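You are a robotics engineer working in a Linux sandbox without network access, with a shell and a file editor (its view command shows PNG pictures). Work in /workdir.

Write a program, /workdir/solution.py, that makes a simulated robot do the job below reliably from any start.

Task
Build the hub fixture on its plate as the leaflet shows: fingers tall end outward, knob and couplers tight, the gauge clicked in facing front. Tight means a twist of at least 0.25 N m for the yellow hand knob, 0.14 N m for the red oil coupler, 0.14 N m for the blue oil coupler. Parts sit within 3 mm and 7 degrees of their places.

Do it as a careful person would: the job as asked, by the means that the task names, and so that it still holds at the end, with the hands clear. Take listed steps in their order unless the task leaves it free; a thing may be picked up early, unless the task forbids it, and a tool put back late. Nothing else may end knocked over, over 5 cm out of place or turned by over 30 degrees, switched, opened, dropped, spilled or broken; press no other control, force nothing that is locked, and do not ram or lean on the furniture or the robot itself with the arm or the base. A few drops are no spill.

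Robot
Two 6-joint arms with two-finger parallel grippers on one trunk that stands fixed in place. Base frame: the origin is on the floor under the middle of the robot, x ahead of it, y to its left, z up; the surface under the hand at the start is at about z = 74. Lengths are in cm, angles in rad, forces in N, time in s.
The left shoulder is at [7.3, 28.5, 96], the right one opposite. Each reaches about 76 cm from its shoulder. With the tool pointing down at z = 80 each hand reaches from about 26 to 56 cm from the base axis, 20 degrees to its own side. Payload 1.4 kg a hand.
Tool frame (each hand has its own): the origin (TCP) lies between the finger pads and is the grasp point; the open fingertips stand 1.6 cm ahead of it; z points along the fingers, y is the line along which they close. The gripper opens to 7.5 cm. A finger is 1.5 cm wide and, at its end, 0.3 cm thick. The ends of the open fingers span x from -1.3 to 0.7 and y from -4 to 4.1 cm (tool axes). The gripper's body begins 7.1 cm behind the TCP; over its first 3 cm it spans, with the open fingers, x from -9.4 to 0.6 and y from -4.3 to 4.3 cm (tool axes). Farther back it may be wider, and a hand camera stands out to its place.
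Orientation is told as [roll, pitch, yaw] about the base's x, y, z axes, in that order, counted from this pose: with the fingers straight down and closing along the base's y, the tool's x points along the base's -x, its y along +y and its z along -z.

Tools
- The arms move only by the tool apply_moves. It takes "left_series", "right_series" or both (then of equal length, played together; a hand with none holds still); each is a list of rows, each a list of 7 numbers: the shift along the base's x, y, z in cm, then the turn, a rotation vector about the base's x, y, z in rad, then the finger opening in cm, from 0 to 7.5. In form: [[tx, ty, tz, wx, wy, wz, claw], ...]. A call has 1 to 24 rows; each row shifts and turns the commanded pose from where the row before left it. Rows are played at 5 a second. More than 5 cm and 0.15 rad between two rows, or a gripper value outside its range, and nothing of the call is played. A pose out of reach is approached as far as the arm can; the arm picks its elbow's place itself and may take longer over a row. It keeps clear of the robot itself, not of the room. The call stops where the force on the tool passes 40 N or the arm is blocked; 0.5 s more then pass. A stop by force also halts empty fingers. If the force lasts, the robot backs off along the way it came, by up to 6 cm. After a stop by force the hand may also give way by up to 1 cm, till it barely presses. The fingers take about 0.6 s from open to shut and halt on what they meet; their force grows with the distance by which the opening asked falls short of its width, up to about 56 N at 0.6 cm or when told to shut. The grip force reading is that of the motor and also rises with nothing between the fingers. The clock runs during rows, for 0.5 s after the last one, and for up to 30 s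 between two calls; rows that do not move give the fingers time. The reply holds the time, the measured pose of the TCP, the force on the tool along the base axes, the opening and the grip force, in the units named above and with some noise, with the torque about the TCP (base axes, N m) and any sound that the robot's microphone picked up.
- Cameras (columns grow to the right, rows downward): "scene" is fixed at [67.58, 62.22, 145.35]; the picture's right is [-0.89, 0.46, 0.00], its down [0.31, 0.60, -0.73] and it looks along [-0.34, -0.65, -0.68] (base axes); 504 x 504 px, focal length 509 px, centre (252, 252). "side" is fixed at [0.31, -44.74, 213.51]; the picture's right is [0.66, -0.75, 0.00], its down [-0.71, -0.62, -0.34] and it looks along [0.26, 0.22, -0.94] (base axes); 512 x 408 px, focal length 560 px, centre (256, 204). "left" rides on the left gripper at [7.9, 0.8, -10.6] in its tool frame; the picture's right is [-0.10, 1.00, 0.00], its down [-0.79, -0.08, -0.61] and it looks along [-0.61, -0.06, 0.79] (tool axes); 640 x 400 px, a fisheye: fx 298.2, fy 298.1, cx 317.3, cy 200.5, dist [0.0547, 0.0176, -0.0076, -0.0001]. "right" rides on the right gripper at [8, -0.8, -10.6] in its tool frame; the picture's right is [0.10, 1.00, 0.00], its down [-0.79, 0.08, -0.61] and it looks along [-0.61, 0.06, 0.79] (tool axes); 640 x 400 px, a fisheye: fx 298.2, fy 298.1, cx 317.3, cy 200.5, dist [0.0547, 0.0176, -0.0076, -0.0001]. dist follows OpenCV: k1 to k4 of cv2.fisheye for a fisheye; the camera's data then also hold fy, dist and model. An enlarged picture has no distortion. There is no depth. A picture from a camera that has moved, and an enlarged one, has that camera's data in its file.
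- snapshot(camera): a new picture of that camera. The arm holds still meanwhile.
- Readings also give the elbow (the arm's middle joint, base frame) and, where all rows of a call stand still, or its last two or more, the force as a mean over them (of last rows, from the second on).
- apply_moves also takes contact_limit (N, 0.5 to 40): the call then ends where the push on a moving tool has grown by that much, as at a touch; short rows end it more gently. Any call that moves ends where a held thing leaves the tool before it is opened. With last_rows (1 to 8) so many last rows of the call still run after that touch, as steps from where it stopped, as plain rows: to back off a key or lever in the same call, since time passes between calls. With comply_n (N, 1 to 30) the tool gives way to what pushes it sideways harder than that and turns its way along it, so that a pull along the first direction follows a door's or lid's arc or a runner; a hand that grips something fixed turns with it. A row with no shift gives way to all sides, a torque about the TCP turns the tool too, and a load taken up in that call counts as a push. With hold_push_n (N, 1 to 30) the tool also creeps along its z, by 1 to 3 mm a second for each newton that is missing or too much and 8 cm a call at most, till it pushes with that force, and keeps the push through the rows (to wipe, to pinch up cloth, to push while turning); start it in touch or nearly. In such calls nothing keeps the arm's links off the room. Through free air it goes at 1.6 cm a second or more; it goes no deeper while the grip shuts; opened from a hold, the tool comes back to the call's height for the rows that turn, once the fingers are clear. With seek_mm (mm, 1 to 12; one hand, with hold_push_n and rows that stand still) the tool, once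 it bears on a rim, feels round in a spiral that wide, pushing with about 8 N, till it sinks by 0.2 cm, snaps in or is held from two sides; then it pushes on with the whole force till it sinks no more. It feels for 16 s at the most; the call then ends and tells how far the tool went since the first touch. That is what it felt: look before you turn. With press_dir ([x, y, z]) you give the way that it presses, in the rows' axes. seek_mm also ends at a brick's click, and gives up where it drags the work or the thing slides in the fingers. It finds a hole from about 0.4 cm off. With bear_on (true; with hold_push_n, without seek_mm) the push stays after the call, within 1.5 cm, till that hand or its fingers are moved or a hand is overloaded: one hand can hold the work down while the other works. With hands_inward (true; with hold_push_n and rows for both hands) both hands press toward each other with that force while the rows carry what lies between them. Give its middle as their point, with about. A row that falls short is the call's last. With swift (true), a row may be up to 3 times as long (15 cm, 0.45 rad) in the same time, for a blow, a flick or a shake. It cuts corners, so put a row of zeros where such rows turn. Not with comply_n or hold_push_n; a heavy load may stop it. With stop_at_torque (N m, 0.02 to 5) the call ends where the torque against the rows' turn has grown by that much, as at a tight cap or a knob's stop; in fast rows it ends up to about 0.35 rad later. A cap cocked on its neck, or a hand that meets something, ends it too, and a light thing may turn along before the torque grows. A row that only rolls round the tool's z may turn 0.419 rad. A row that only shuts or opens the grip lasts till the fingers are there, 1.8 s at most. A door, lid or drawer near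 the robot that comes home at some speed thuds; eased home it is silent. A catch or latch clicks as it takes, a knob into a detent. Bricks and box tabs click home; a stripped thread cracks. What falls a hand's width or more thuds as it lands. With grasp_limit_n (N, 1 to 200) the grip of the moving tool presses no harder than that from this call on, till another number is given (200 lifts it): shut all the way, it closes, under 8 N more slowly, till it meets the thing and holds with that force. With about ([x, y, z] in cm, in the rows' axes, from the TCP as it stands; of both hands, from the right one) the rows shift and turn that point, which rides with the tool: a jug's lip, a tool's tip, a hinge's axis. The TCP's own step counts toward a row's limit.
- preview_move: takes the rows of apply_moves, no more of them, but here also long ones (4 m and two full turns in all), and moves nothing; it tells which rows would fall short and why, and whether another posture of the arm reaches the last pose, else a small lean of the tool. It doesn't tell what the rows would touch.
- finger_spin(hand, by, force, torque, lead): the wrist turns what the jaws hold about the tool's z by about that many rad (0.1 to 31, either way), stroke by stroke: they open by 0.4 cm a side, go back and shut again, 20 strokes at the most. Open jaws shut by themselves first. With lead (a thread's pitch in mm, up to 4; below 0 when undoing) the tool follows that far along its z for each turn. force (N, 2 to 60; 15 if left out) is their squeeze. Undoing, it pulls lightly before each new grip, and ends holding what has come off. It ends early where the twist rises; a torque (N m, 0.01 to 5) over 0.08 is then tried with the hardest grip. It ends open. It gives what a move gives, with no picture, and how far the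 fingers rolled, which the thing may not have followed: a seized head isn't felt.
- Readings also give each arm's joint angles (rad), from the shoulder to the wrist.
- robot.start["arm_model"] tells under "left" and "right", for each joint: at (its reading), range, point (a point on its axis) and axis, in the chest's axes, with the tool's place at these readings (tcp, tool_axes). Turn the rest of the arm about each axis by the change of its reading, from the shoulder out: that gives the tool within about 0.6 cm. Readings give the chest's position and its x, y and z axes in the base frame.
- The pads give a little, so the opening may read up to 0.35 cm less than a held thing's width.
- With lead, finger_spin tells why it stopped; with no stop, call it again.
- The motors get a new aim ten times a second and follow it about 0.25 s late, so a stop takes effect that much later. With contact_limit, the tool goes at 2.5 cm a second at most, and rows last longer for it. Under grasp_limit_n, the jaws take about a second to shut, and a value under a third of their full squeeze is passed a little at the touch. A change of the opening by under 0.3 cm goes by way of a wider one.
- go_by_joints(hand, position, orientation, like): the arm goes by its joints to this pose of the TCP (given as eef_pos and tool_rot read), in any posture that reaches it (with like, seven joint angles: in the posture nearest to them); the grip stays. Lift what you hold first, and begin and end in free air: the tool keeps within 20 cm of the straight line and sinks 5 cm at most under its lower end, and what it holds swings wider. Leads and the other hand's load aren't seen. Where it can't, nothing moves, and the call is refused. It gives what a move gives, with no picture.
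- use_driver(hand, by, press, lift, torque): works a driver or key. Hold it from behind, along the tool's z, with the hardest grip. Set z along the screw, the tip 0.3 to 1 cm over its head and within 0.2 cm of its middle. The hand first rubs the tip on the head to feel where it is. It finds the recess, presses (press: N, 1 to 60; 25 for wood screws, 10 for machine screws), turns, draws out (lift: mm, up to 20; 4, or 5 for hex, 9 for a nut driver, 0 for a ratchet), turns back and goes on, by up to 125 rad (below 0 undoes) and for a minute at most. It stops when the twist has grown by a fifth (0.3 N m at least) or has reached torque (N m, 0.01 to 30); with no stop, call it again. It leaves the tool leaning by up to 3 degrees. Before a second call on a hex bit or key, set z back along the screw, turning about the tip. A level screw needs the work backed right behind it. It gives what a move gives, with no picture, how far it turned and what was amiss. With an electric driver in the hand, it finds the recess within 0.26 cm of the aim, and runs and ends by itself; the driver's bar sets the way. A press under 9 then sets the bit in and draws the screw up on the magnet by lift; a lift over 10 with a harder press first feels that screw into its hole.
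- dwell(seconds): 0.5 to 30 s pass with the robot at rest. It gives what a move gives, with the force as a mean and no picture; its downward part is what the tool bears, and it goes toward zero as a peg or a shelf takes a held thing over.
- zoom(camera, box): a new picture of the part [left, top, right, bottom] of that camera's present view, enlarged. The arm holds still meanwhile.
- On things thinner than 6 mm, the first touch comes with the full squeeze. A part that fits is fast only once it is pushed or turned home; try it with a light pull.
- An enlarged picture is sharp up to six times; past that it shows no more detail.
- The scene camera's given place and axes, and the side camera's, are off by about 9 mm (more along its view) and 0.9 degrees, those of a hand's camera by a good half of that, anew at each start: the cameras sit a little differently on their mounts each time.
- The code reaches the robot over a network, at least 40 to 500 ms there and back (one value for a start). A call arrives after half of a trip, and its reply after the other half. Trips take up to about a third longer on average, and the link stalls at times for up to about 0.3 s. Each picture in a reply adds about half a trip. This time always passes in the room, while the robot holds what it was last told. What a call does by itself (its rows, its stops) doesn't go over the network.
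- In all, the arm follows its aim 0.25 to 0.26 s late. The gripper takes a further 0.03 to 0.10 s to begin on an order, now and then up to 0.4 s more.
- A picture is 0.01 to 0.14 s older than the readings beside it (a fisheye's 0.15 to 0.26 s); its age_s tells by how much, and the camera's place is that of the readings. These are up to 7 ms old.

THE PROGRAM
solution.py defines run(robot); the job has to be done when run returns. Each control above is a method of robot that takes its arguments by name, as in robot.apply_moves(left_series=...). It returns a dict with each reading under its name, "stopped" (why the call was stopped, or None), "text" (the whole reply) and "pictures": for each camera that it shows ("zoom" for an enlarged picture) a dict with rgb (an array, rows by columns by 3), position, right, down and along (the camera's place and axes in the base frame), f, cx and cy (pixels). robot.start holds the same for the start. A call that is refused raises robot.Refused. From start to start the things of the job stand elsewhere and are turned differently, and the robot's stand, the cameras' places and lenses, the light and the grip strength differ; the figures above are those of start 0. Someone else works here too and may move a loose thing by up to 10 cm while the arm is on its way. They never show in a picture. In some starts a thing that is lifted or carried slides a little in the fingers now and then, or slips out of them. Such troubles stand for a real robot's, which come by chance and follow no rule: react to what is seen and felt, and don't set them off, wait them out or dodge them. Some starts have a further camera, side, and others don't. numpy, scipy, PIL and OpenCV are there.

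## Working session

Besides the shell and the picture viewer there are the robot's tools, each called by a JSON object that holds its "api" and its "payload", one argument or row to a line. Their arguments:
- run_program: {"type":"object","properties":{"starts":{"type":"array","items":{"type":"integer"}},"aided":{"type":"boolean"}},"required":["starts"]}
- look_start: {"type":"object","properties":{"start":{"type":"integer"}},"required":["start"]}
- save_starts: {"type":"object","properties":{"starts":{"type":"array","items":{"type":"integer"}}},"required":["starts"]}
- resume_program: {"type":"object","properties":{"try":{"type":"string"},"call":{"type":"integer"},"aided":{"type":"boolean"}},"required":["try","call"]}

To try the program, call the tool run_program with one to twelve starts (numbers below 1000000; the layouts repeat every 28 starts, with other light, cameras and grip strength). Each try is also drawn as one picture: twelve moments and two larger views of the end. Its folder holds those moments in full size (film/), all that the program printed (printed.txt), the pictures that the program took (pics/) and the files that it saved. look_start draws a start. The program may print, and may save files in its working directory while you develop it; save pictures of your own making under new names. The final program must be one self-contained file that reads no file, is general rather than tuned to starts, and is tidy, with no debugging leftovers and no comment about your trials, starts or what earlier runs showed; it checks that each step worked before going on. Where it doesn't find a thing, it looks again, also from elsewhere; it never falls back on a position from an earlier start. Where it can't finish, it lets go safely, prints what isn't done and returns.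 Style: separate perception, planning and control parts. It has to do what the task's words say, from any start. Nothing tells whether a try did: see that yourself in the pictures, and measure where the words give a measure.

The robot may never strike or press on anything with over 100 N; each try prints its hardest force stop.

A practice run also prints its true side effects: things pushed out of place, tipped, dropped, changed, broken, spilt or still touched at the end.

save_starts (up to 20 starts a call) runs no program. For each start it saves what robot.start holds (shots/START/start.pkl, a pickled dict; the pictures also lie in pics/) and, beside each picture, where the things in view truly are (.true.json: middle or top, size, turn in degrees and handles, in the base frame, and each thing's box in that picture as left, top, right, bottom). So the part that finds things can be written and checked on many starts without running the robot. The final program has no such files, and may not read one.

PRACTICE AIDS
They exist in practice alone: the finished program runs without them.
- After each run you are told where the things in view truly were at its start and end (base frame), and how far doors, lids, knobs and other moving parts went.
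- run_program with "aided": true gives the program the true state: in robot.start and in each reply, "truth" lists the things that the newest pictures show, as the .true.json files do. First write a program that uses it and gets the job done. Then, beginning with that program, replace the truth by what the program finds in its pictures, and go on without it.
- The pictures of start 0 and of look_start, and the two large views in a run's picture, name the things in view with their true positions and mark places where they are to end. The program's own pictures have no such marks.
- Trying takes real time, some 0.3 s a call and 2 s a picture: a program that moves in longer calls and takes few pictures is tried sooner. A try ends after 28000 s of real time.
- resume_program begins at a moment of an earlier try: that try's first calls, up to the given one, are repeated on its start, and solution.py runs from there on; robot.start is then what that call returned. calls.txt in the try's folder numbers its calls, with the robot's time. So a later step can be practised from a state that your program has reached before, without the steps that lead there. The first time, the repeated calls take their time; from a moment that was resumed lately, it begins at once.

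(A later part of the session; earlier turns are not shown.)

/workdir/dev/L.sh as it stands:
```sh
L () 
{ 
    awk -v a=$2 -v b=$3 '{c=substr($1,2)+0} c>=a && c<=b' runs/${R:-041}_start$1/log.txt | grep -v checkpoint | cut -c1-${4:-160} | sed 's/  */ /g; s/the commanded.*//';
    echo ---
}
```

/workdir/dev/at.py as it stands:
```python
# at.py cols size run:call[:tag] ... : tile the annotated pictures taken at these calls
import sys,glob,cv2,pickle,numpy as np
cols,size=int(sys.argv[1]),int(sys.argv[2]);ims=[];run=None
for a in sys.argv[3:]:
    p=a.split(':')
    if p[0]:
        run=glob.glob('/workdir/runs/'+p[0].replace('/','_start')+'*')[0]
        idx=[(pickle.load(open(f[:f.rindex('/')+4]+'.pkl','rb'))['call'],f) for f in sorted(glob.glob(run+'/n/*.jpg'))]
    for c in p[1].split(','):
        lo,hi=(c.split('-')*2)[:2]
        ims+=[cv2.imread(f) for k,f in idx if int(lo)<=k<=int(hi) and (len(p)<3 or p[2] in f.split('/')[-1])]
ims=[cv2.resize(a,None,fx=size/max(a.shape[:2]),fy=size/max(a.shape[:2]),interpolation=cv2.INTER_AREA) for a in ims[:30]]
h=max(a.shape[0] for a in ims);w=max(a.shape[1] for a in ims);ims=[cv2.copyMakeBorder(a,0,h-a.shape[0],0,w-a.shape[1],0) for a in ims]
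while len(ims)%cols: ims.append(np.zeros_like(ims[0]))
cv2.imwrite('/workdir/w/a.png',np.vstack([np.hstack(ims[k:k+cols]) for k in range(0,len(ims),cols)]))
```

View /workdir/w/a.png

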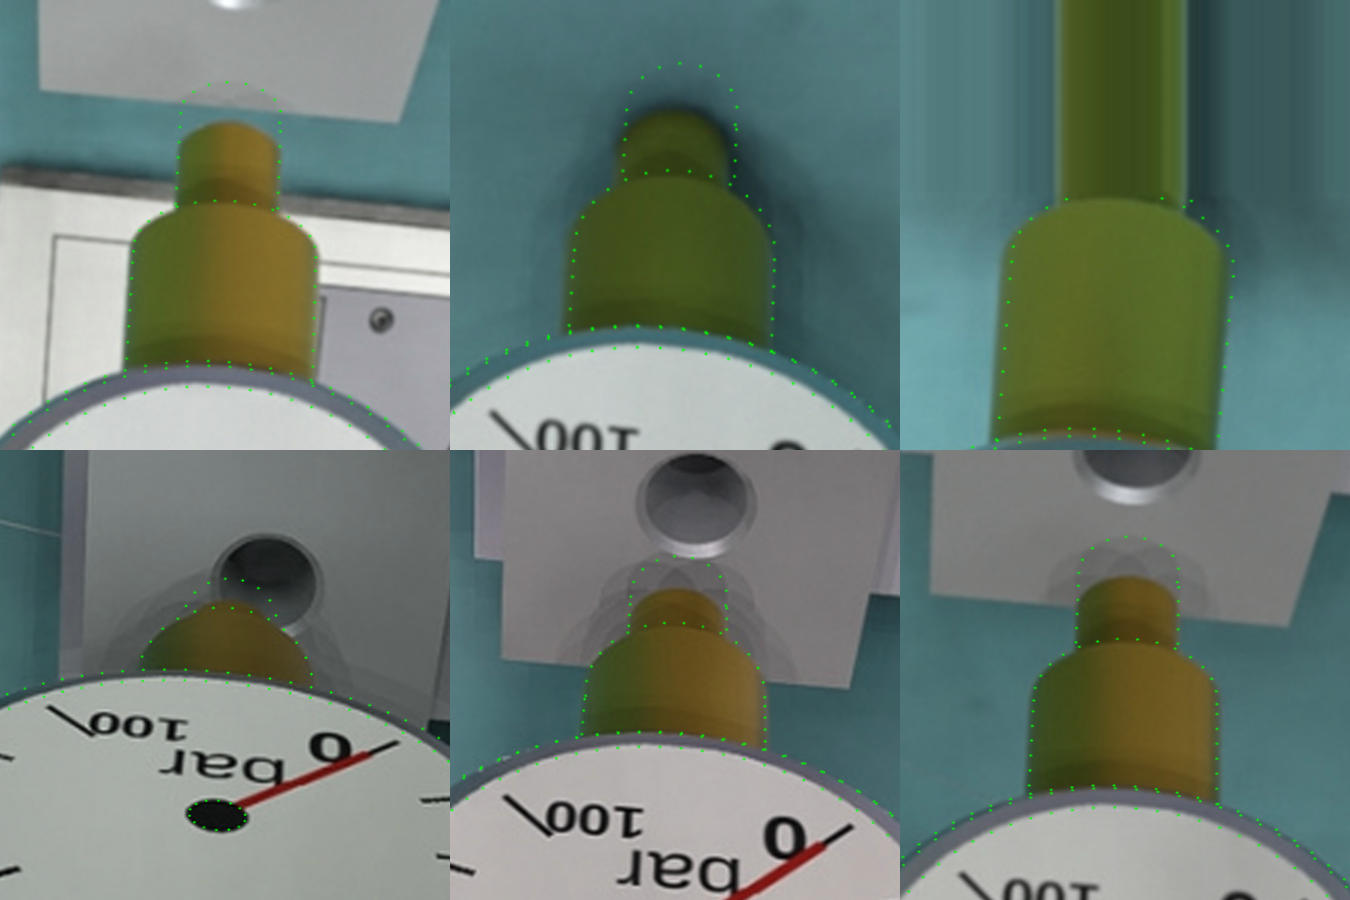

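```bash
cd /workdir; source dev/L.sh; L 65 378 454 130 | grep -v "stir\|neigh"; L 33 465 510 130| grep -v "stir\|neigh";  L 33 521 540 130| grep -v "stir\|neigh"; L 33 566 590 130| grep -v "stir\|neigh"; python dev/at.py 4 400 041/65:386,389,401,447 041/33:473,476,577,532
```

```text
[378] == plan finger 1.08 right 2.98 tilt 24.00 0 up 0.00 roll 0.00 direct [ 51.735 -34.07 74. ] 0.00
[381] refind finger 0.78862095 [-0.306 0.116 -0.008 0. 0.001 -0.002]
[383] at grasp [-0.027 -0.001 -0.085] [ 0.632 -0.027 -0.135]
[384] gripped finger 1.20 25.50
[386] held 0.79 75 [0.012 0.038 0.058] [-0.016 1.021 0.025] 1.20
[386] new leave 1.18 False
[390] held 0.86 77 [-0.004 -0.034 0.099] [ 0.001 -0.088 -0.336] 1.19
[390] base 0.53 1130 [-0.067 -0.02 -0.127 0.001 -0.002 0.006]
[391] dab 1.00 [0. 0.] [0.332 0.025 0.007] [-0.166 1.294 -0.075] [-2.1, -1.9, 3.0]
[393] dab 1.00 [-0. 0.] [0.107 0.062 0.012] [-0.051 0.964 -0.123] [-0.3, -0.6, 1.3]
[395] dab 1.00 [ 0.006 -0.07 ] [ 0.162 -0.031 0.013] [-0.158 1.066 -0.076] [-0.3, -0.5, 2.7]
[397] dab 1.00 [0.06 0.079] [0.225 0.02 0.025] [-0.16 1.13 -0.189] [-0.1, -0.6, 4.8]
[402] held 0.84 77 [ 0.021 -0.024 0.081] [ 0.016 -0.028 -0.094] 1.19
[402] base 0.52 1121 [-0.033 0.005 -0.129 0.001 -0.003 0.005]
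[403] dab 1.00 [-0.119 -0.021] [0.192 0.083 0.009] [-0.243 0.578 -0.003] [-1.9, -0.6, 4.1]
[405] dab 1.00 [ 0.118 -0.075] [ 0.349 -0.003 0.021] [-0.247 0.692 -0.117] [0.9, -0.2, 3.8]
[407] dab 1.00 [-0.041 0.151] [-0.148 0.223 0.058] [-0.029 0.42 0.188] [0.8, -0.6, 4.8]
[409] dab 1.00 [-0.079 -0.152] [ 0.054 -0.034 0.005] [-0.095 0.816 -0.187] [0.4, -0.6, 2.4]
[414] held 0.88 77 [ 0.003 -0.022 0.076] [-0.004 0.176 -0.091] 1.19
[414] base 0.54 1140 [-0.056 0.034 -0.136 0.001 -0.002 0.006]
[416] dab 1.00 [0.174 0.064] [0.328 0.141 0.053] [0.021 0.444 0.27 ] [0.0, -0.4, 5.3]
[418] dab 1.00 [-0.183 0.075] [0.03 0.202 0.02 ] [-0.236 0.324 0.217] [1.6, 0.6, 4.8]
[420] dab 1.00 [ 0.089 -0.19 ] [ 0.325 -0.041 0.018] [-0.252 0.774 -0.01 ] [0.2, 0.4, 1.7]
[422] dab 1.00 [0.066 0.211] [0.122 0.231 0.045] [-0.144 0.611 0.285] [1.1, -0.6, 5.1]
[424] !! the finger does not go in
[427] held 0.75 77 [ 0.027 -0.015 0.052] [-0.153 0.341 -0.146] 1.19
[431] held 0.81 77 [ 0.037 -0.028 0.051] [-0.217 0.243 0.014] 1.19
[432] set down [0.151 0.097 0.103] [-2.0, 0.6, 5.8]
[436] == plan finger 1.10 right 2.98 tilt 16.00 0.35 up 0.00 roll 0.00 direct [ 40.381 -52.228 74. ] 0.00
[438] refind finger 0.852237 [-0.307 0.197 -0.001 -0.001 0.001 0.001]
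[440] at grasp [-0.132 0.076 0.097] [-0.031 -0.02 0.211]
[441] gripped finger 1.16 25.30
[443] held 0.93 70 [ 0.085 -0.02 0.056] [-0.139 -1.431 -0.141] 1.16
[446] held 0.86 72 [-0.007 0.007 0.159] [ 0.052 -0.641 0.166] 1.16
[446] base 0.58 1031 [-0.077 0.027 -0.113 0.001 -0.001 0.004]
[447] dab 1.00 [0. 0.] [ 0.113 -0.155 -0.065] [0.487 0.216 0.167] [4.3, 1.0, 7.3]
[449] dab 1.00 [-0. 0.] [-0.04 -0.034 -0.851] [ 0.545 0.112 -0.132] [0.7, 0.2, 0.7]
[450] after [-0.057 0.241 0.013 0.003 -0.001 -0.003] [-2.7, -0.1, 5.7]
[454] base 0.55 1002 [ 0.062 -0.217 -0.039 0.002 -0.002 0.001]
[454] seated finger 0.90 114 [ 0.011 0.014 -0.011 -0.003 0.006 -0.005]
[454] == plan pin 4.43 left 3.19 tilt 55.00 0.60 up 0.00 roll 0.00 direct [ 36.694 -21.428 73.999] 0.02
---
[465] == plan finger 1.00 right 2.98 tilt 24.00 0 up 0.00 roll 0.00 direct [ 46.034 -34.373 74. ] 0.00
[468] other 0.76408637 0.7908813 0.06
[468] refind finger 0.7908813 [ 0.035 -0.143 -0.001 -0.001 0. 0.099]
[470] at grasp [-0.01 -0.345 -0.175] [-0.002 -0.412 0.479]
[471] at grasp [ 0.103 -0.098 -0.017] [ 0.041 -0.405 -0.039]
[472] gripped finger 1.15 25.50
[474] held 0.74 72 [-0.017 0.4 0.208] [-0.145 -8.503 -0.056] 1.15
[477] held 0.72 72 [ 0.008 -0.021 -0.002] [-0.062 -0.104 -0.135] 1.15
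[477] base 0.72 937 [-0.08 0.025 -0.249 0.002 -0.003 0.003]
[478] dab 1.00 [0. 0.] [ 0.305 -0.034 0.488] [ 0.004 0.394 -0.031] [1.3, -0.5, 6.1]
[480] dab 1.00 [-0. 0.] [0.236 0.024 0.481] [0.223 0.661 0.305] [3.0, 0.8, 8.0]
[482] dab 1.00 [ 0.006 -0.07 ] [ 0.207 -0.034 0.491] [0.119 0.611 0.108] [1.6, -0.7, 5.8]
[484] dab 1.00 [0.06 0.079] [-0.159 0.015 -0.351] [0.172 0.367 0.09 ] [0.9, 0.2, 2.6]
[489] held 0.72 72 [ 0.021 -0.008 0.002] [-0.009 -0.212 -0.083] 1.15
[489] base 0.73 924 [-0.138 0.101 -0.251 0.003 -0.003 0.003]
[490] dab 1.00 [-0.119 -0.021] [-0.073 -0.018 -0.336] [0.149 0.081 0.181] [1.8, 0.1, 1.6]
[492] dab 1.00 [ 0.118 -0.075] [-0.039 -0.056 -0.337] [ 0.149 -0.03 0.01 ] [3.0, 0.9, 5.1]
[494] dab 1.00 [-0.041 0.151] [-0.059 -0. -0.339] [-0.021 -0.3 -0.116] [1.1, -0.3, 2.3]
[496] dab 1.00 [-0.079 -0.152] [-0.056 -0.041 -0.336] [0.147 0.025 0.124] [3.2, 1.6, 4.0]
[501] held 0.75 72 [ 0.02 -0.011 0.002] [-0.013 -0.221 -0.085] 1.15
[501] base 0.72 922 [-0.141 0.094 -0.267 0.002 -0.003 0.003]
[502] dab 1.00 [0.174 0.064] [0.16 0.062 0.446] [-0.373 -0.13 0.051] [1.0, -0.1, 5.6]
[504] dab 1.00 [-0.183 0.075] [-0.044 0.009 -0.32 ] [ 0.34 -0.294 -0.033] [2.4, 0.8, 4.9]
[506] dab 1.00 [ 0.089 -0.19 ] [-0.049 -0.113 -0.343] [-0.155 -0.159 -0.01 ] [-1.6, -1.5, 3.5]
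[508] dab 1.00 [0.066 0.211] [-0.046 0.01 -0.332] [ 0.227 -0.566 -0.288] [1.6, 0.8, 3.6]
[510] !! the finger does not go in
---
[521] == plan finger 1.11 right 2.98 tilt 16.00 0.35 up 0.00 roll 0.00 direct [ 46.563 -30.364 74. ] 0.00
[523] refind finger 0.89512825 [-0.143 0.053 -0.008 0.001 0. -0.003]
[525] at grasp [ 0.041 -0.088 -0.107] [ 0.043 -0.079 -0.108]
[526] gripped finger 1.15 25.20
[528] held 0.71 70 [ 0.056 0.038 -0.011] [-0.231 -1.005 -0.087] 1.15
[531] held 0.84 70 [ 0.016 0.04 -0.005] [ 0.025 -0.89 0.073] 1.15
[531] base 0.69 972 [-0.108 0.092 -0.214 0.002 -0.003 0.004]
[532] dab 1.00 [0. 0.] [0.4 0.053 0.092] [0.291 0.83 0.009] [1.4, 0.3, 4.5]
[534] dab 1.00 [-0. 0.] [-0.219 -0.244 0.05 ] [-0.067 0.048 -0.124] [-0.8, -1.8, 4.1]
[536] after [-0.013 -0.016 0.143 0.003 0.001 0.004] [-6.5, -4.7, 2.0]
[540] base 0.71 984 [-0.044 0.037 -0.115 0.002 -0. 0.006]
[540] seated finger 0.85 115 [ 0.005 -0.004 0.143 -0.013 0.005 0.019]
[540] == plan finger 4.97 right 1.78 tilt 24.00 0.35 up 0.00 roll 0.00 relay [ 48.898 -16.437 73.997] 0.05
---
[566] == plan finger 1.16 right 2.98 tilt 24.00 0 up 0.00 roll 0.00 direct [ 46.55 -28.247 74. ] 0.00
[568] refind finger 0.84985995 [ 0.249 0.437 -0.002 0. -0. 0.07 ]
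[570] at grasp [-0.217 -0.126 -0.023] [0.063 0.012 0.292]
[571] at grasp [-0.037 -0.031 0.031] [ 0.136 -0.289 0.09 ]
[572] gripped finger 1.14 24.70
[574] held 0.78 77 [0.001 0.382 0.179] [-0.222 -8.209 0.067] 1.14
[574] new leave 5.77 False
[578] held 0.72 83 [-0.024 0.051 -0.239] [0.14 1.037 0.119] 1.14
[578] base 0.49 1140 [-0.063 0.054 -0.175 0.003 -0.002 0.002]
[580] dab 1.00 [0. 0.] [-0.025 -0.042 -0.059] [-0.042 0.069 -0.236] [-0.9, -0.4, 4.6]
[582] dab 1.00 [-0. 0.] [-0.01 -0.002 -0.071] [-0.306 -0.261 -0.037] [0.1, -1.4, 2.8]
[584] dab 1.00 [ 0.006 -0.07 ] [ 0.017 0.002 -0.152] [-0.287 -0.119 -0.114] [1.7, 0.1, 4.6]
[586] dab 1.00 [0.06 0.079] [-0.006 0.02 -0.142] [-0.047 -0.377 -0.149] [1.3, 1.0, 6.6]
---
```

View /workdir/w/a.png

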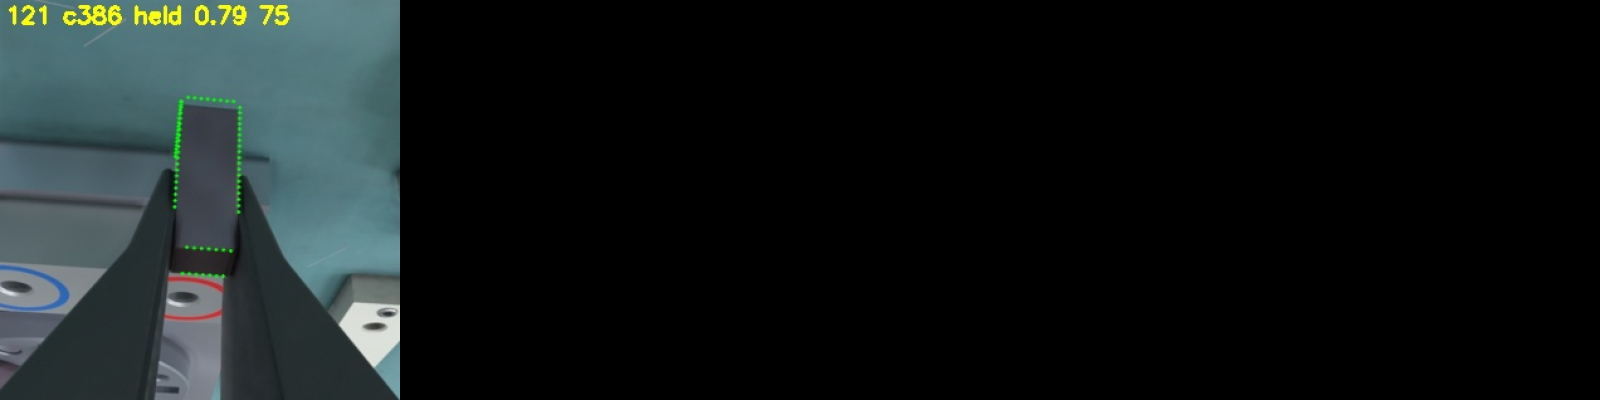

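```bash
cd /workdir; wc -l src/*.py; cat src/a_geometry.py src/b_models.py
```

```text
   251 src/a_geometry.py
   245 src/b_models.py
   140 src/c_linkage.py
   246 src/d_edges.py
   121 src/e_scene.py
   218 src/f_finding.py
    73 src/g_planning.py
   268 src/h_grasps.py
   157 src/i_arm.py
   158 src/k_job.py
   202 src/l_handling.py
   240 src/m_screwing.py
    88 src/n_run.py
  2407 total
import collections
import functools
import itertools
import math

import cv2
import numpy as np
from scipy import ndimage
from scipy.spatial import ConvexHull
from scipy.spatial.transform import Rotation

# =============================================================================
# Geometry (lengths in cm, angles in rad, poses as 4 x 4 matrices)
# =============================================================================

UP = np.array([0.0, 0.0, 1.0])
DEG = math.pi / 180


def pose(position=(0, 0, 0), rotation=None):
    out = np.eye(4)
    out[:3, 3] = position
    if rotation is not None:
        out[:3, :3] = rotation
    return out


def inverse(frame):
    return pose(-frame[:3, :3].T @ frame[:3, 3], frame[:3, :3].T)


def carry(frame, points):
    return np.asarray(points, float) @ frame[:3, :3].T + frame[:3, 3]


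def turn(vector):
    return cv2.Rodrigues(np.asarray(vector, float).reshape(3, 1))[0]


def turn_vector(rotation):
    return Rotation.from_matrix(rotation).as_rotvec()


def about_x(angle):
    cos, sin = math.cos(angle), math.sin(angle)
    return np.array([(1, 0, 0), (0, cos, -sin), (0, sin, cos)])


def about_y(angle):
    cos, sin = math.cos(angle), math.sin(angle)
    return np.array([(cos, 0, sin), (0, 1, 0), (-sin, 0, cos)])


def about_z(angle):
    cos, sin = math.cos(angle), math.sin(angle)
    return np.array([(cos, -sin, 0), (sin, cos, 0), (0, 0, 1)])


def upright(x, y, z, yaw=0.0):
    return pose((x, y, z), about_z(yaw))


def yaw_of(frame):
    return math.atan2(frame[1, 0] - frame[0, 1], frame[0, 0] + frame[1, 1])


def lean_of(frame):
    return math.acos(np.clip(frame[2, 2], -1, 1))


def wrap(angle, period=2 * math.pi):
    return (angle + period / 2) % period - period / 2


def unit(vector):
    return vector / np.maximum(np.linalg.norm(vector, axis=-1, keepdims=True), 1e-12)


def twist(step):
    return pose(step[:3], turn(step[3:]))


def twist_of(frame):
    return np.r_[frame[:3, 3], turn_vector(frame[:3, :3])]


def blend(first, second, share):
    swing = turn_vector(second[:3, :3] @ first[:3, :3].T)
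    return pose(first[:3, 3] + share * (second[:3, 3] - first[:3, 3]),
                turn(share * swing) @ first[:3, :3])


def turned(frame, rotation, pivot):
    return pose(pivot + rotation @ (frame[:3, 3] - pivot), rotation @ frame[:3, :3])


def shifted(frame, offset):
    return pose(frame[:3, 3] + offset, frame[:3, :3])


def outside_box(columns, low, high):
    """How far each point, given as a column, lies outside a box."""
    return np.maximum(low[:, None] - columns, columns - high[:, None]).max(axis=0)


class Solid:
    """A convex body, given by its corners."""

    def __init__(self, corners):
        self.corners = np.asarray(corners, float)
        hull = ConvexHull(self.corners)
        planes = np.unique(hull.equations.round(5), axis=0)
        self.normals, self.offsets, self.facets = planes[:, :3], planes[:, 3], self.corners[hull.simplices]
        self.low, self.high, self.volume = self.corners.min(axis=0), self.corners.max(axis=0), hull.volume

    @property
    def centroid(self):
        inner = self.corners.mean(axis=0)
        volumes = np.abs(np.linalg.det(self.facets - inner))
        return np.average((self.facets.sum(axis=1) + inner) / 4, axis=0, weights=volumes)

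    def skin(self, spacing):
        """Points all over the surface."""
        count = math.ceil(np.ptp(self.corners, axis=0).max() / spacing)
        shares = np.array([(a, b, count - a - b) for a in range(count + 1) for b in range(count + 1 - a)]) / count
        points = np.vstack([self.corners, (shares @ self.facets).reshape(-1, 3)])
        return points[np.unique(np.round(points / (0.8 * spacing)), axis=0, return_index=True)[1]]

    def outline(self):
        """The corners and, on a large body, points between them."""
        size = (self.high - self.low).max()
        return self.corners if size < 5 else self.skin(size / 8)

    def distance(self, points):
        """A lower bound of the distance of each point, negative inside."""
        return (self.normals @ points.T + self.offsets[:, None]).max(axis=0)

    def hides(self, eye, points, margin):
        """Which points lie behind the body, grown by the margin, as seen from the eye."""
        height = (self.normals @ eye + self.offsets - margin)[:, None]
        slope = self.normals @ (points - eye).T
        if ((height > 0) & (height + slope > 0)).all(axis=1).any():
            return np.zeros(len(points), bool)
        with np.errstate(divide="ignore", invalid="ignore"):
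            share = -height / slope
        enter = np.where(slope < 0, share, 0).max(axis=0)
        leave = np.where(slope >= 0, share, 1).min(axis=0)
        return np.maximum(enter, 0) < np.minimum(leave, 1)


class Shape:
    """The visible edges of a thing and the convex bodies that it is made of."""

    def __init__(self, spacing):
        self.spacing = spacing
        self.points, self.tangents = np.zeros((0, 3)), np.zeros((0, 3))
        self.walls, self.solids = [], []

    def count(self, length):
        return max(2, round(length / self.spacing))

    def line(self, start, end):
        start, end = np.asarray(start, float), np.asarray(end, float)
        count = self.count(np.linalg.norm(end - start))
        shares = (np.arange(count)[:, None] + 1) / (count + 1)
        self.points = np.vstack([self.points, start + shares * (end - start)])
        self.tangents = np.vstack([self.tangents, np.tile(unit(end - start), (count, 1))])
        return self

    def loop(self, corners):
        for start, end in zip(corners, np.roll(corners, 1, axis=0)):
            self.line(start, end)
        return self

    def ring(self, radius, z, frame=np.eye(4)):
        angles = np.linspace(0, 2 * math.pi, max(14, self.count(6.3 * radius)), endpoint=False)
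        cos, sin = np.cos(angles), np.sin(angles)
        self.points = np.vstack([self.points, carry(frame, np.c_[radius * cos, radius * sin, z + 0 * cos])])
        self.tangents = np.vstack([self.tangents, np.c_[-sin, cos, 0 * cos] @ frame[:3, :3].T])
        return self

    def prism(self, first, second):
        first, second = np.asarray(first, float), np.asarray(second, float)
        self.loop(first).loop(second)
        for start, end in zip(first, second):
            self.line(start, end)
        self.solids.append(Solid(np.vstack([first, second])))
        return self

    def box(self, x0, x1, y0, y1, z0, z1):
        outline = [(x0, y0), (x1, y0), (x1, y1), (x0, y1)]
        return self.prism([(x, y, z0) for x, y in outline], [(x, y, z1) for x, y in outline])

    def lathe(self, *profile, frame=np.eye(4), rims=True, walls=True):
        """A convex round body about the z axis of the frame, from (radius, z) pairs going upward."""
        angles = np.linspace(0, 2 * math.pi, 24, endpoint=False)
        self.solids.append(Solid(carry(frame, [(radius * math.cos(angle), radius * math.sin(angle), z)
                                               for radius, z in profile for angle in angles])))
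        for (low_radius, low), (high_radius, high) in zip(profile, profile[1:]):
            if walls and high - low > 0.3:
                count = self.count(high - low)
                shares = (np.arange(count) + 1) / (count + 1)
                self.walls.append((frame, low_radius + shares * (high_radius - low_radius),
                                   low + shares * (high - low), (high_radius - low_radius) / (high - low)))
        for radius, z in profile if rims else ():
            self.ring(radius, z, frame)
        return self

    def add(self, shape, frame):
        """Take in another shape that stands in this frame."""
        self.points = np.vstack([self.points, carry(frame, shape.points)])
        self.tangents = np.vstack([self.tangents, shape.tangents @ frame[:3, :3].T])
        self.walls += [(frame @ wall[0], *wall[1:]) for wall in shape.walls]
        self.solids += [Solid(carry(frame, solid.corners)) for solid in shape.solids]
        return self

    def edges(self, eye):
        """Points and directions of the edges and outlines, and which of them the eye sees."""
        points, tangents = [self.points], [self.tangents]
        for frame, radii, heights, taper in self.walls:
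            x, y, z = carry(inverse(frame), eye)
            touch = (radii[0] + taper * (z - heights[0])) / max(math.hypot(x, y), 1e-6)
            for sign in (1, -1):
                angle = math.atan2(y, x) + sign * math.acos(min(1.0, max(-1.0, touch)))
                cos, sin = math.cos(angle), math.sin(angle)
                inward = 1.0 if abs(touch) < 1 else 0.5
                points.append(carry(frame, np.c_[inward * radii * cos, inward * radii * sin, heights]))
                tangents.append(np.tile(frame[:3, :3] @ unit(np.array([taper * cos, taper * sin, 1])), (len(radii), 1)))
        points, tangents = np.vstack(points), np.vstack(tangents)
        return points, tangents, ~self.hides(eye, points, -0.012)

    def hides(self, eye, points, margin):
        hidden = np.zeros(len(points), bool)
        for solid in self.solids:
            hidden |= solid.hides(eye, points, margin)
        return hidden

    def room(self, columns, wanted, enough):
        """The least distance that is left beyond what each point (a column) wants, or enough if that is less."""
        for solid in self.solids:
            near = outside_box(columns, solid.low, solid.high) < wanted + enough
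            if near.any():
                enough = min(enough, (solid.distance(columns[:, near].T) - wanted[near]).min())
        return enough

    def corners(self):
        return np.vstack([solid.corners for solid in self.solids])


# =============================================================================
# Models: the hand, the bench, the fixture and its parts
# =============================================================================

TABLE_Z = 74.0
OPEN = 7.5
PLATE_THICKNESS, MANIFOLD_HEIGHT, STUD_HEIGHT, RACK_HEIGHT = 2.0, 2.5, 9.4, 2.0
DISC_HEIGHT, BOSS_HEIGHT, POCKET_DEPTH, POCKET_MIDDLE = 1.6, 3.2, 1.0, 4.59
DOWEL_HOLES = [(2.105, -5.081), (-2.105, 5.081)]
PIN_HOLES = [(5.081, 2.105), (-5.081, -2.105)]
PORTS = {"red coupler": (-5.8, -14.5), "blue coupler": (0.0, -14.5), "gauge": (5.8, -14.5)}
RACK_SEATS = {"red coupler": 6.1, "blue coupler": 0.0, "gauge": -6.1}


def finger_outline(gap):
    """The edges of both of the gripper's fingers that stand out in the hand's camera."""
    shape = Shape(0.17)
    for sign in (1, -1):
        tip, knee, root, inner_tip, heel, back = (np.array([x, sign * (y + gap / 2), z]) for x, y, z in (
            (0.532, 0.268, 1.642), (0.508, 0.78, -1.127), (0.573, 2.46, -5.267),
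            (0.321, 0.015, 1.806), (-1.29, -0.021, 0.844), (-4.426, 0.18, -2.721)))
        for start, end in ((tip, knee), (knee, root), (inner_tip, heel), (heel, back), (tip, inner_tip)):
            shape.line(0.92 * start + 0.08 * end, 0.08 * start + 0.92 * end)
    return shape


@functools.lru_cache(maxsize=96)
def hand_shape(gap):
    """Fingers, gripper body and wrist in the tool frame."""
    shape = Shape(1.0)
    sections = [(1.8, 0.1, 0.5, 0.27), (0.84, -1.3, 0.55, 0.43), (-1.13, -3.05, 0.55, 0.8),
                (-2.72, -4.45, 0.57, 1.45), (-4.9, -7.4, 0.6, 2.35), (-5.6, -9.4, 0.6, 2.5), (-7.1, -9.4, 0.6, 2.5)]
    for sign in (1, -1):
        loops = [[(back, sign * gap / 2, z), (front, sign * gap / 2, z), (front, sign * (gap / 2 + thick), z),
                  (back, sign * (gap / 2 + thick), z)] for z, back, front, thick in sections]
        for lower, upper in zip(loops, loops[1:]):
            shape.prism(lower, upper)
    shape.box(-9.4, 0.6, -4.3, 4.3, -8.7, -6.9).box(-9.0, -4.4, -3.5, 3.5, -11.3, -8.7)
    return shape.lathe((3.0, -19.0), (3.0, -8.7), frame=pose((-4.4, 0, 0)))


@functools.lru_cache(maxsize=64)
def hand_skin(gap):
    """Points on the hand and its camera, and the room that each of them should keep."""
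    side = [(8.75, -9.8), (10.3, -11.8), (8.45, -13.2), (6.95, -11.2)]
    camera = Shape(1.0).prism(*([(x, y, z) for x, z in side] for y in (-2.1, 2.1))).box(-1.5, 7.5, -1.3, 1.3, -12.4, -11.2)
    points = np.vstack([solid.skin(0.35 if solid.corners[:, 2].min() > -3 else 0.8)
                        for solid in hand_shape(gap).solids + camera.solids])
    if gap <= 1.5:
        points = np.vstack([points, points[np.abs(points[:, 1] - gap / 2) < 0.01] * (1, 0, 1)])
    return points, np.interp(np.linalg.norm(points, axis=1), (2.5, 7, 14), (0.1, 0.3, 0.7))


def plate_shape():
    """The origin is the foot of the stud, x points away from the robot."""
    shape = Shape(0.4).box(-8.5, 8.5, -17, 9, -PLATE_THICKNESS, 0).box(-8, 8, -16.5, -12.5, 0, MANIFOLD_HEIGHT)
    shape.lathe((0.493, 0), (0.493, STUD_HEIGHT), rims=False).ring(0.395, STUD_HEIGHT)
    for x, y in DOWEL_HOLES:
        shape.ring(0.64, 0, upright(x, y, 0))
    for x, y in itertools.product((-7.3, 7.3), (-10, 7.8)):
        shape.ring(0.215, 0.125, upright(x, y, 0))
    for name, (x, y) in PORTS.items():
        for radius in (0.51,) if name == "gauge" else (0.52, 1.5, 1.82):
            shape.ring(radius, MANIFOLD_HEIGHT, upright(x, y, 0))
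    return shape


def rack_shape(half_width, half_length, height, screws, holes=()):
    shape = Shape(0.4).box(-half_width, half_width, -half_length, half_length, 0, height)
    for sign in (1, -1):
        shape.ring(0.215, height + 0.12, upright(0, sign * screws, 0))
        for y in holes:
            shape.ring(0.54, height, upright(0, sign * y, 0))
    return shape


def bar_shape(section, half_length):
    """A long bar along y, in pieces that stay convex in a fisheye's picture."""
    shape, cuts = Shape(5.0), np.linspace(-half_length, half_length, math.ceil(half_length / 7) + 1)
    for ends in zip(cuts, cuts[1:]):
        shape.prism(*([(x, y, z) for x, z in section] for y in ends))
    return shape


def leaflet_shape(half_width):
    """The origin is the middle of its front edge."""
    return bar_shape([(0, 0), (13.5, 26.5), (19, 0)], half_width)


def body_shape():
    shape = Shape(0.25).lathe((6.71, 0), (6.8, 0.09), (6.8, DISC_HEIGHT - 0.09), (6.71, DISC_HEIGHT))
    shape.lathe((2.4, DISC_HEIGHT), (2.4, BOSS_HEIGHT - 0.08), (2.32, BOSS_HEIGHT)).ring(1.54, BOSS_HEIGHT)
    for index in range(8):
        shape.loop(carry(upright(0, 0, DISC_HEIGHT, index * 45 * DEG),
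                         [(2.98, -0.625, 0), (6.2, -0.625, 0), (6.2, 0.625, 0), (2.98, 0.625, 0)]))
    for holes, radius in ((DOWEL_HOLES, 0.63), (PIN_HOLES, 0.54)):
        for x, y in holes:
            shape.ring(radius, DISC_HEIGHT, upright(x, y, 0))
    return shape


def finger_shape():
    """The tall end lies toward +x."""
    side = [(-1.55, 0), (1.55, 0), (1.55, 3.4), (0.48, 3.4), (-1.55, 1.52)]
    return Shape(0.14).prism(*([(x, y, z) for x, z in side] for y in (-0.59, 0.59)))


def knob_shape():
    corners = [(radius * math.cos(angle), radius * math.sin(angle)) for lobe in range(8)
               for radius, angle in ((2.075, (45 * lobe - 7.5) * DEG), (2.075, (45 * lobe + 7.5) * DEG),
                                     (1.975, (45 * lobe + 22.5) * DEG))]
    shape = Shape(0.15).lathe((0.9, 0), (0.9, 0.4), rims=False).lathe((1.99, 0.4), (1.99, 1.8), rims=False)
    return shape.ring(0.54, 1.8).loop([(x, y, 0.4) for x, y in corners]).loop([(x, y, 1.8) for x, y in corners])


def coupler_shape():
    """The origin lies under the hexagon; the threaded stem hangs below it."""
    shape = Shape(0.13).lathe((1.19, 0.85), (1.19, 2.68), (1.09, 2.78)).lathe((0.58, 2.78), (0.58, 3.6))
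    return shape.lathe((1.25, 0), (1.25, 0.85), rims=False, walls=False).lathe((0.48, -0.9), (0.48, 0))


def gauge_shape():
    """The origin lies under the brass neck, the dial faces -x."""
    case = pose((0, 0, 4.1), about_y(math.pi / 2))
    shape = Shape(0.18).lathe((2.38, -1.05), (2.48, -0.95), (2.48, 0.9), (2.38, 1.0), frame=case)
    shape.ring(2.19, -1.05, case).ring(0.21, -1.08, case)
    return shape.lathe((0.85, 0), (0.85, 1.8), rims=False).ring(0.85, 0).lathe((0.48, -1.5), (0.48, 0))


ROUND, FULL = 0.0, 2 * math.pi
CLOSINGS = np.array([(0.0, 1.0, 0.0), (1.0, 0.0, 0.0)])


class Kind:
    """A sort of part: its shape, the turn about z after which it is the same again, and how it is held.

    The pads close along its y or, across that, along its x, and find it so wide. Each purchase tells at which x
    they take it when it stands, down to which z they reach, and what that costs.
    """

    def __init__(self, name, shape, colour, period, widths, purchases, force, weight=0.3, flips=False, mirrors=False):
        self.name, self.shape, self.colour, self.period = name, shape, colour, period
        self.widths, self.purchases, self.force, self.flips, self.mirrors = widths, purchases, force, flips, mirrors
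        self.weight, corners = weight, shape.corners
        self.radius, self.height = np.linalg.norm(corners[:, :2], axis=1).max(), corners[:, 2].max()
        self.middle = np.array([0, 0, self.height / 2])
        self.skin = np.vstack([solid.skin(0.8) for solid in shape.solids])
        self.balance = np.average([solid.centroid for solid in shape.solids], axis=0,
                                  weights=[solid.volume for solid in shape.solids])

    def coloured(self, frame):
        """The corners of what shows the part's own colour; polished sides mirror the table instead."""
        corners = carry(frame, self.shape.corners)
        return corners[corners[:, 2] > corners[:, 2].mean()] if self.mirrors else corners

    def tipped(self, across, degrees):
        """The pose on the ground, with the middle over the origin, when it is tipped about a line of closing."""
        tip = turn(degrees * DEG * CLOSINGS[across])
        return pose((*-(tip @ self.middle)[:2], -(self.shape.corners @ tip[2]).min()), tip)

    def basins(self):
        """Each way to rest: the line and the degrees of its tip, and how far it may be off and still sink back."""
        basins = []
        for across in (0, 1) if self.period == FULL else (0,):
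            heights = [carry(self.tipped(across, degrees), self.balance)[2] for degrees in range(360)]
            for degrees in range(-140 if self.period == FULL else 0, 91 if self.flips or self.period == FULL else 181):
                back, forth = (next(step for step in range(360) if heights[(degrees + sign * (step + 1)) % 360]
                                    <= heights[(degrees + sign * step) % 360]) for sign in (-1, 1))
                if back and forth and (back + forth > 20 or not degrees):
                    basins.append((across, degrees, -back, forth))
        return basins

    def rests(self, standing):
        """Poses in which it can stand as it is to be fitted, or else rest otherwise, with its middle over the origin."""
        for across, degrees, _, _ in self.basins:
            if standing == (degrees == 0) and (degrees or not across):
                period = self.period if degrees % 180 == 0 else math.pi if self.flips else FULL
                for yaw in np.arange(0, max(period, 0.01), min(20 * DEG, 0.8 / self.radius)):
                    yield upright(0, 0, 0, yaw) @ self.tipped(across, degrees)

    def settled(self, frame, level):
        """The rest on this level that is nearest to a pose."""
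        rest = max((self.tipped(*basin[:2]) for basin in self.basins), key=lambda rest: rest[2, :3] @ frame[2, :3])
        return upright(*carry(frame, self.middle)[:2], level, yaw_of(frame @ inverse(rest))) @ rest

    @functools.lru_cache(maxsize=None)
    def face(self, across):
        """The points of its middle plane at which it has its full width between the pads."""
        steps = np.arange(-3, 7, 0.125)
        points = np.array([side * CLOSINGS[1 - across] + z * UP for side in steps for z in steps])
        half = (np.ptp(self.shape.corners @ CLOSINGS[across]) / 2 - 0.075) * CLOSINGS[across]
        inside = [np.min([solid.distance(points + sign * half) for solid in self.shape.solids], axis=0) < 0
                  for sign in (1, -1)]
        return points[inside[0] & inside[1]]


DOWEL = Kind("dowel", Shape(0.1).lathe((0.48, 0), (0.6, 0.12), (0.6, 2.68), (0.48, 2.8)),
             "steel", ROUND, (1.2, 1.2), [(0, 1.62, 0), (0, 2.1, 1.2)], 30, flips=True, mirrors=True)
BODY = Kind("body", body_shape(), "steel", math.pi, (4.8, 4.8), [(0, 1.85, 0)], 200, 6.0)
FINGER = Kind("finger", finger_shape(), "mauve", FULL, (1.18, 3.1), [(0.4, 1.35, 0), (0.9, 2.0, 0.35), (1.0, 2.4, 0.7)], 30, 0.7)
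PIN = Kind("pin", Shape(0.12).lathe((0.4, 0), (0.48, 0.08), (0.48, 0.87))
           .lathe((0.6, 0.87), (0.695, 0.97), (0.695, 3.58), (0.575, 3.7)),
           "yellow", ROUND, (1.39, 1.39), [(0, 1.9, 0), (0, 2.6, 0.6)], 30)
SPRING = Kind("spring", Shape(0.1).lathe((0.85, 0), (0.85, 2.2)).ring(0.555, 2.2),
              "red", ROUND, (1.7, 1.7), [(0, 1.15, 0), (0.35, 1.15, 0.8), (-0.35, 1.15, 0.8)], 15, flips=True)
COLLET = Kind("collet", Shape(0.16).lathe((1.49, 0), (1.49, 0.88)).lathe((2.3, 0.88), (2.3, 3.4)).ring(1.025, 3.4),
              "steel", ROUND, (4.6, 4.6), [(0, 1.7, 0)], 30, 1.5, mirrors=True)
CONE = Kind("cone", Shape(0.15).lathe((0.9, 0), (1.9, 1.15), (1.9, 2.05), (1.4, 2.4)).ring(0.59, 2.4),
            "black", ROUND, (3.8, 3.8), [(0, 1.15, 0)], 25, 0.8, mirrors=True)
KNOB = Kind("knob", knob_shape(), "yellow", 45 * DEG, (4.13, 4.13), [(0, 0.35, 0)], 200)
RED_COUPLER = Kind("red coupler", coupler_shape(), "red", ROUND, (2.5, 2.5), [(0, 0.9, 0)], 200, 0.7)
BLUE_COUPLER = Kind("blue coupler", coupler_shape(), "blue", ROUND, (2.5, 2.5), [(0, 0.9, 0)], 200, 0.7)
GAUGE = Kind("gauge", gauge_shape(), "steel", FULL, (4.96, 2.05), [(0, 3.1, 0)], 200, 1.5)

PLATE = plate_shape()
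RACK = rack_shape(1.6, 9.35, RACK_HEIGHT, 8.2)
SPARE_RACK = rack_shape(1.8, 9.55, 1.5, 8.75, (2.25, 6.75))
LEAFLET = leaflet_shape(20.7)
BEAM_EDGE = 16.5
BEAM = bar_shape([(-20, 80.5), (BEAM_EDGE, 80.5), (BEAM_EDGE, 85.3), (-20, 85.3)], 42.5)
BENCH_PLAN = {"rack": (RACK, -14.85, -25.55), "spare rack": (SPARE_RACK, -15.55, 0.75),
              "leaflet": (leaflet_shape(38), 15, 0)}
TABLE_SPAN = np.array([(-23.4, -68.0), (45.5, 60.5)])


DOWEL_DEPTH, PIN_DEPTH, RECESS_FLOOR = 1.4, 0.9, 2.4
SEATS = {
    DOWEL: [pose((x, y, -DOWEL_DEPTH)) for x, y in DOWEL_HOLES],
    BODY: [pose()],
    FINGER: [upright(0, 0, DISC_HEIGHT - POCKET_DEPTH, index * 45 * DEG) @ pose((POCKET_MIDDLE, 0, 0))
             for index in (0, 1, 7, 2, 6, 3, 5, 4)],
    PIN: [pose((x, y, DISC_HEIGHT - PIN_DEPTH)) for x, y in PIN_HOLES],
    SPRING: [pose((0, 0, RECESS_FLOOR))],
    COLLET: [pose((0, 0, RECESS_FLOOR))],
    CONE: [pose((0, 0, 4.7))],
    KNOB: [pose((0, 0, 7.1))],
    **{kind: [pose((*PORTS[kind.name], MANIFOLD_HEIGHT))] for kind in (RED_COUPLER, BLUE_COUPLER, GAUGE)}}
RIMS = {DOWEL: [DOWEL_DEPTH], BODY: [STUD_HEIGHT, 2.8 - DOWEL_DEPTH], FINGER: [POCKET_DEPTH], PIN: [PIN_DEPTH],
        SPRING: [STUD_HEIGHT - RECESS_FLOOR], COLLET: [STUD_HEIGHT - RECESS_FLOOR, BOSS_HEIGHT - RECESS_FLOOR],
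        CONE: [STUD_HEIGHT - 4.7], KNOB: [STUD_HEIGHT - 7.1], RED_COUPLER: [0.9], BLUE_COUPLER: [0.9], GAUGE: [1.5]}
TIGHT, PITCH = {KNOB: 0.25, RED_COUPLER: 0.14, BLUE_COUPLER: 0.14}, 0.15
COUNTS = {kind: len(seats) for kind, seats in SEATS.items()}
```

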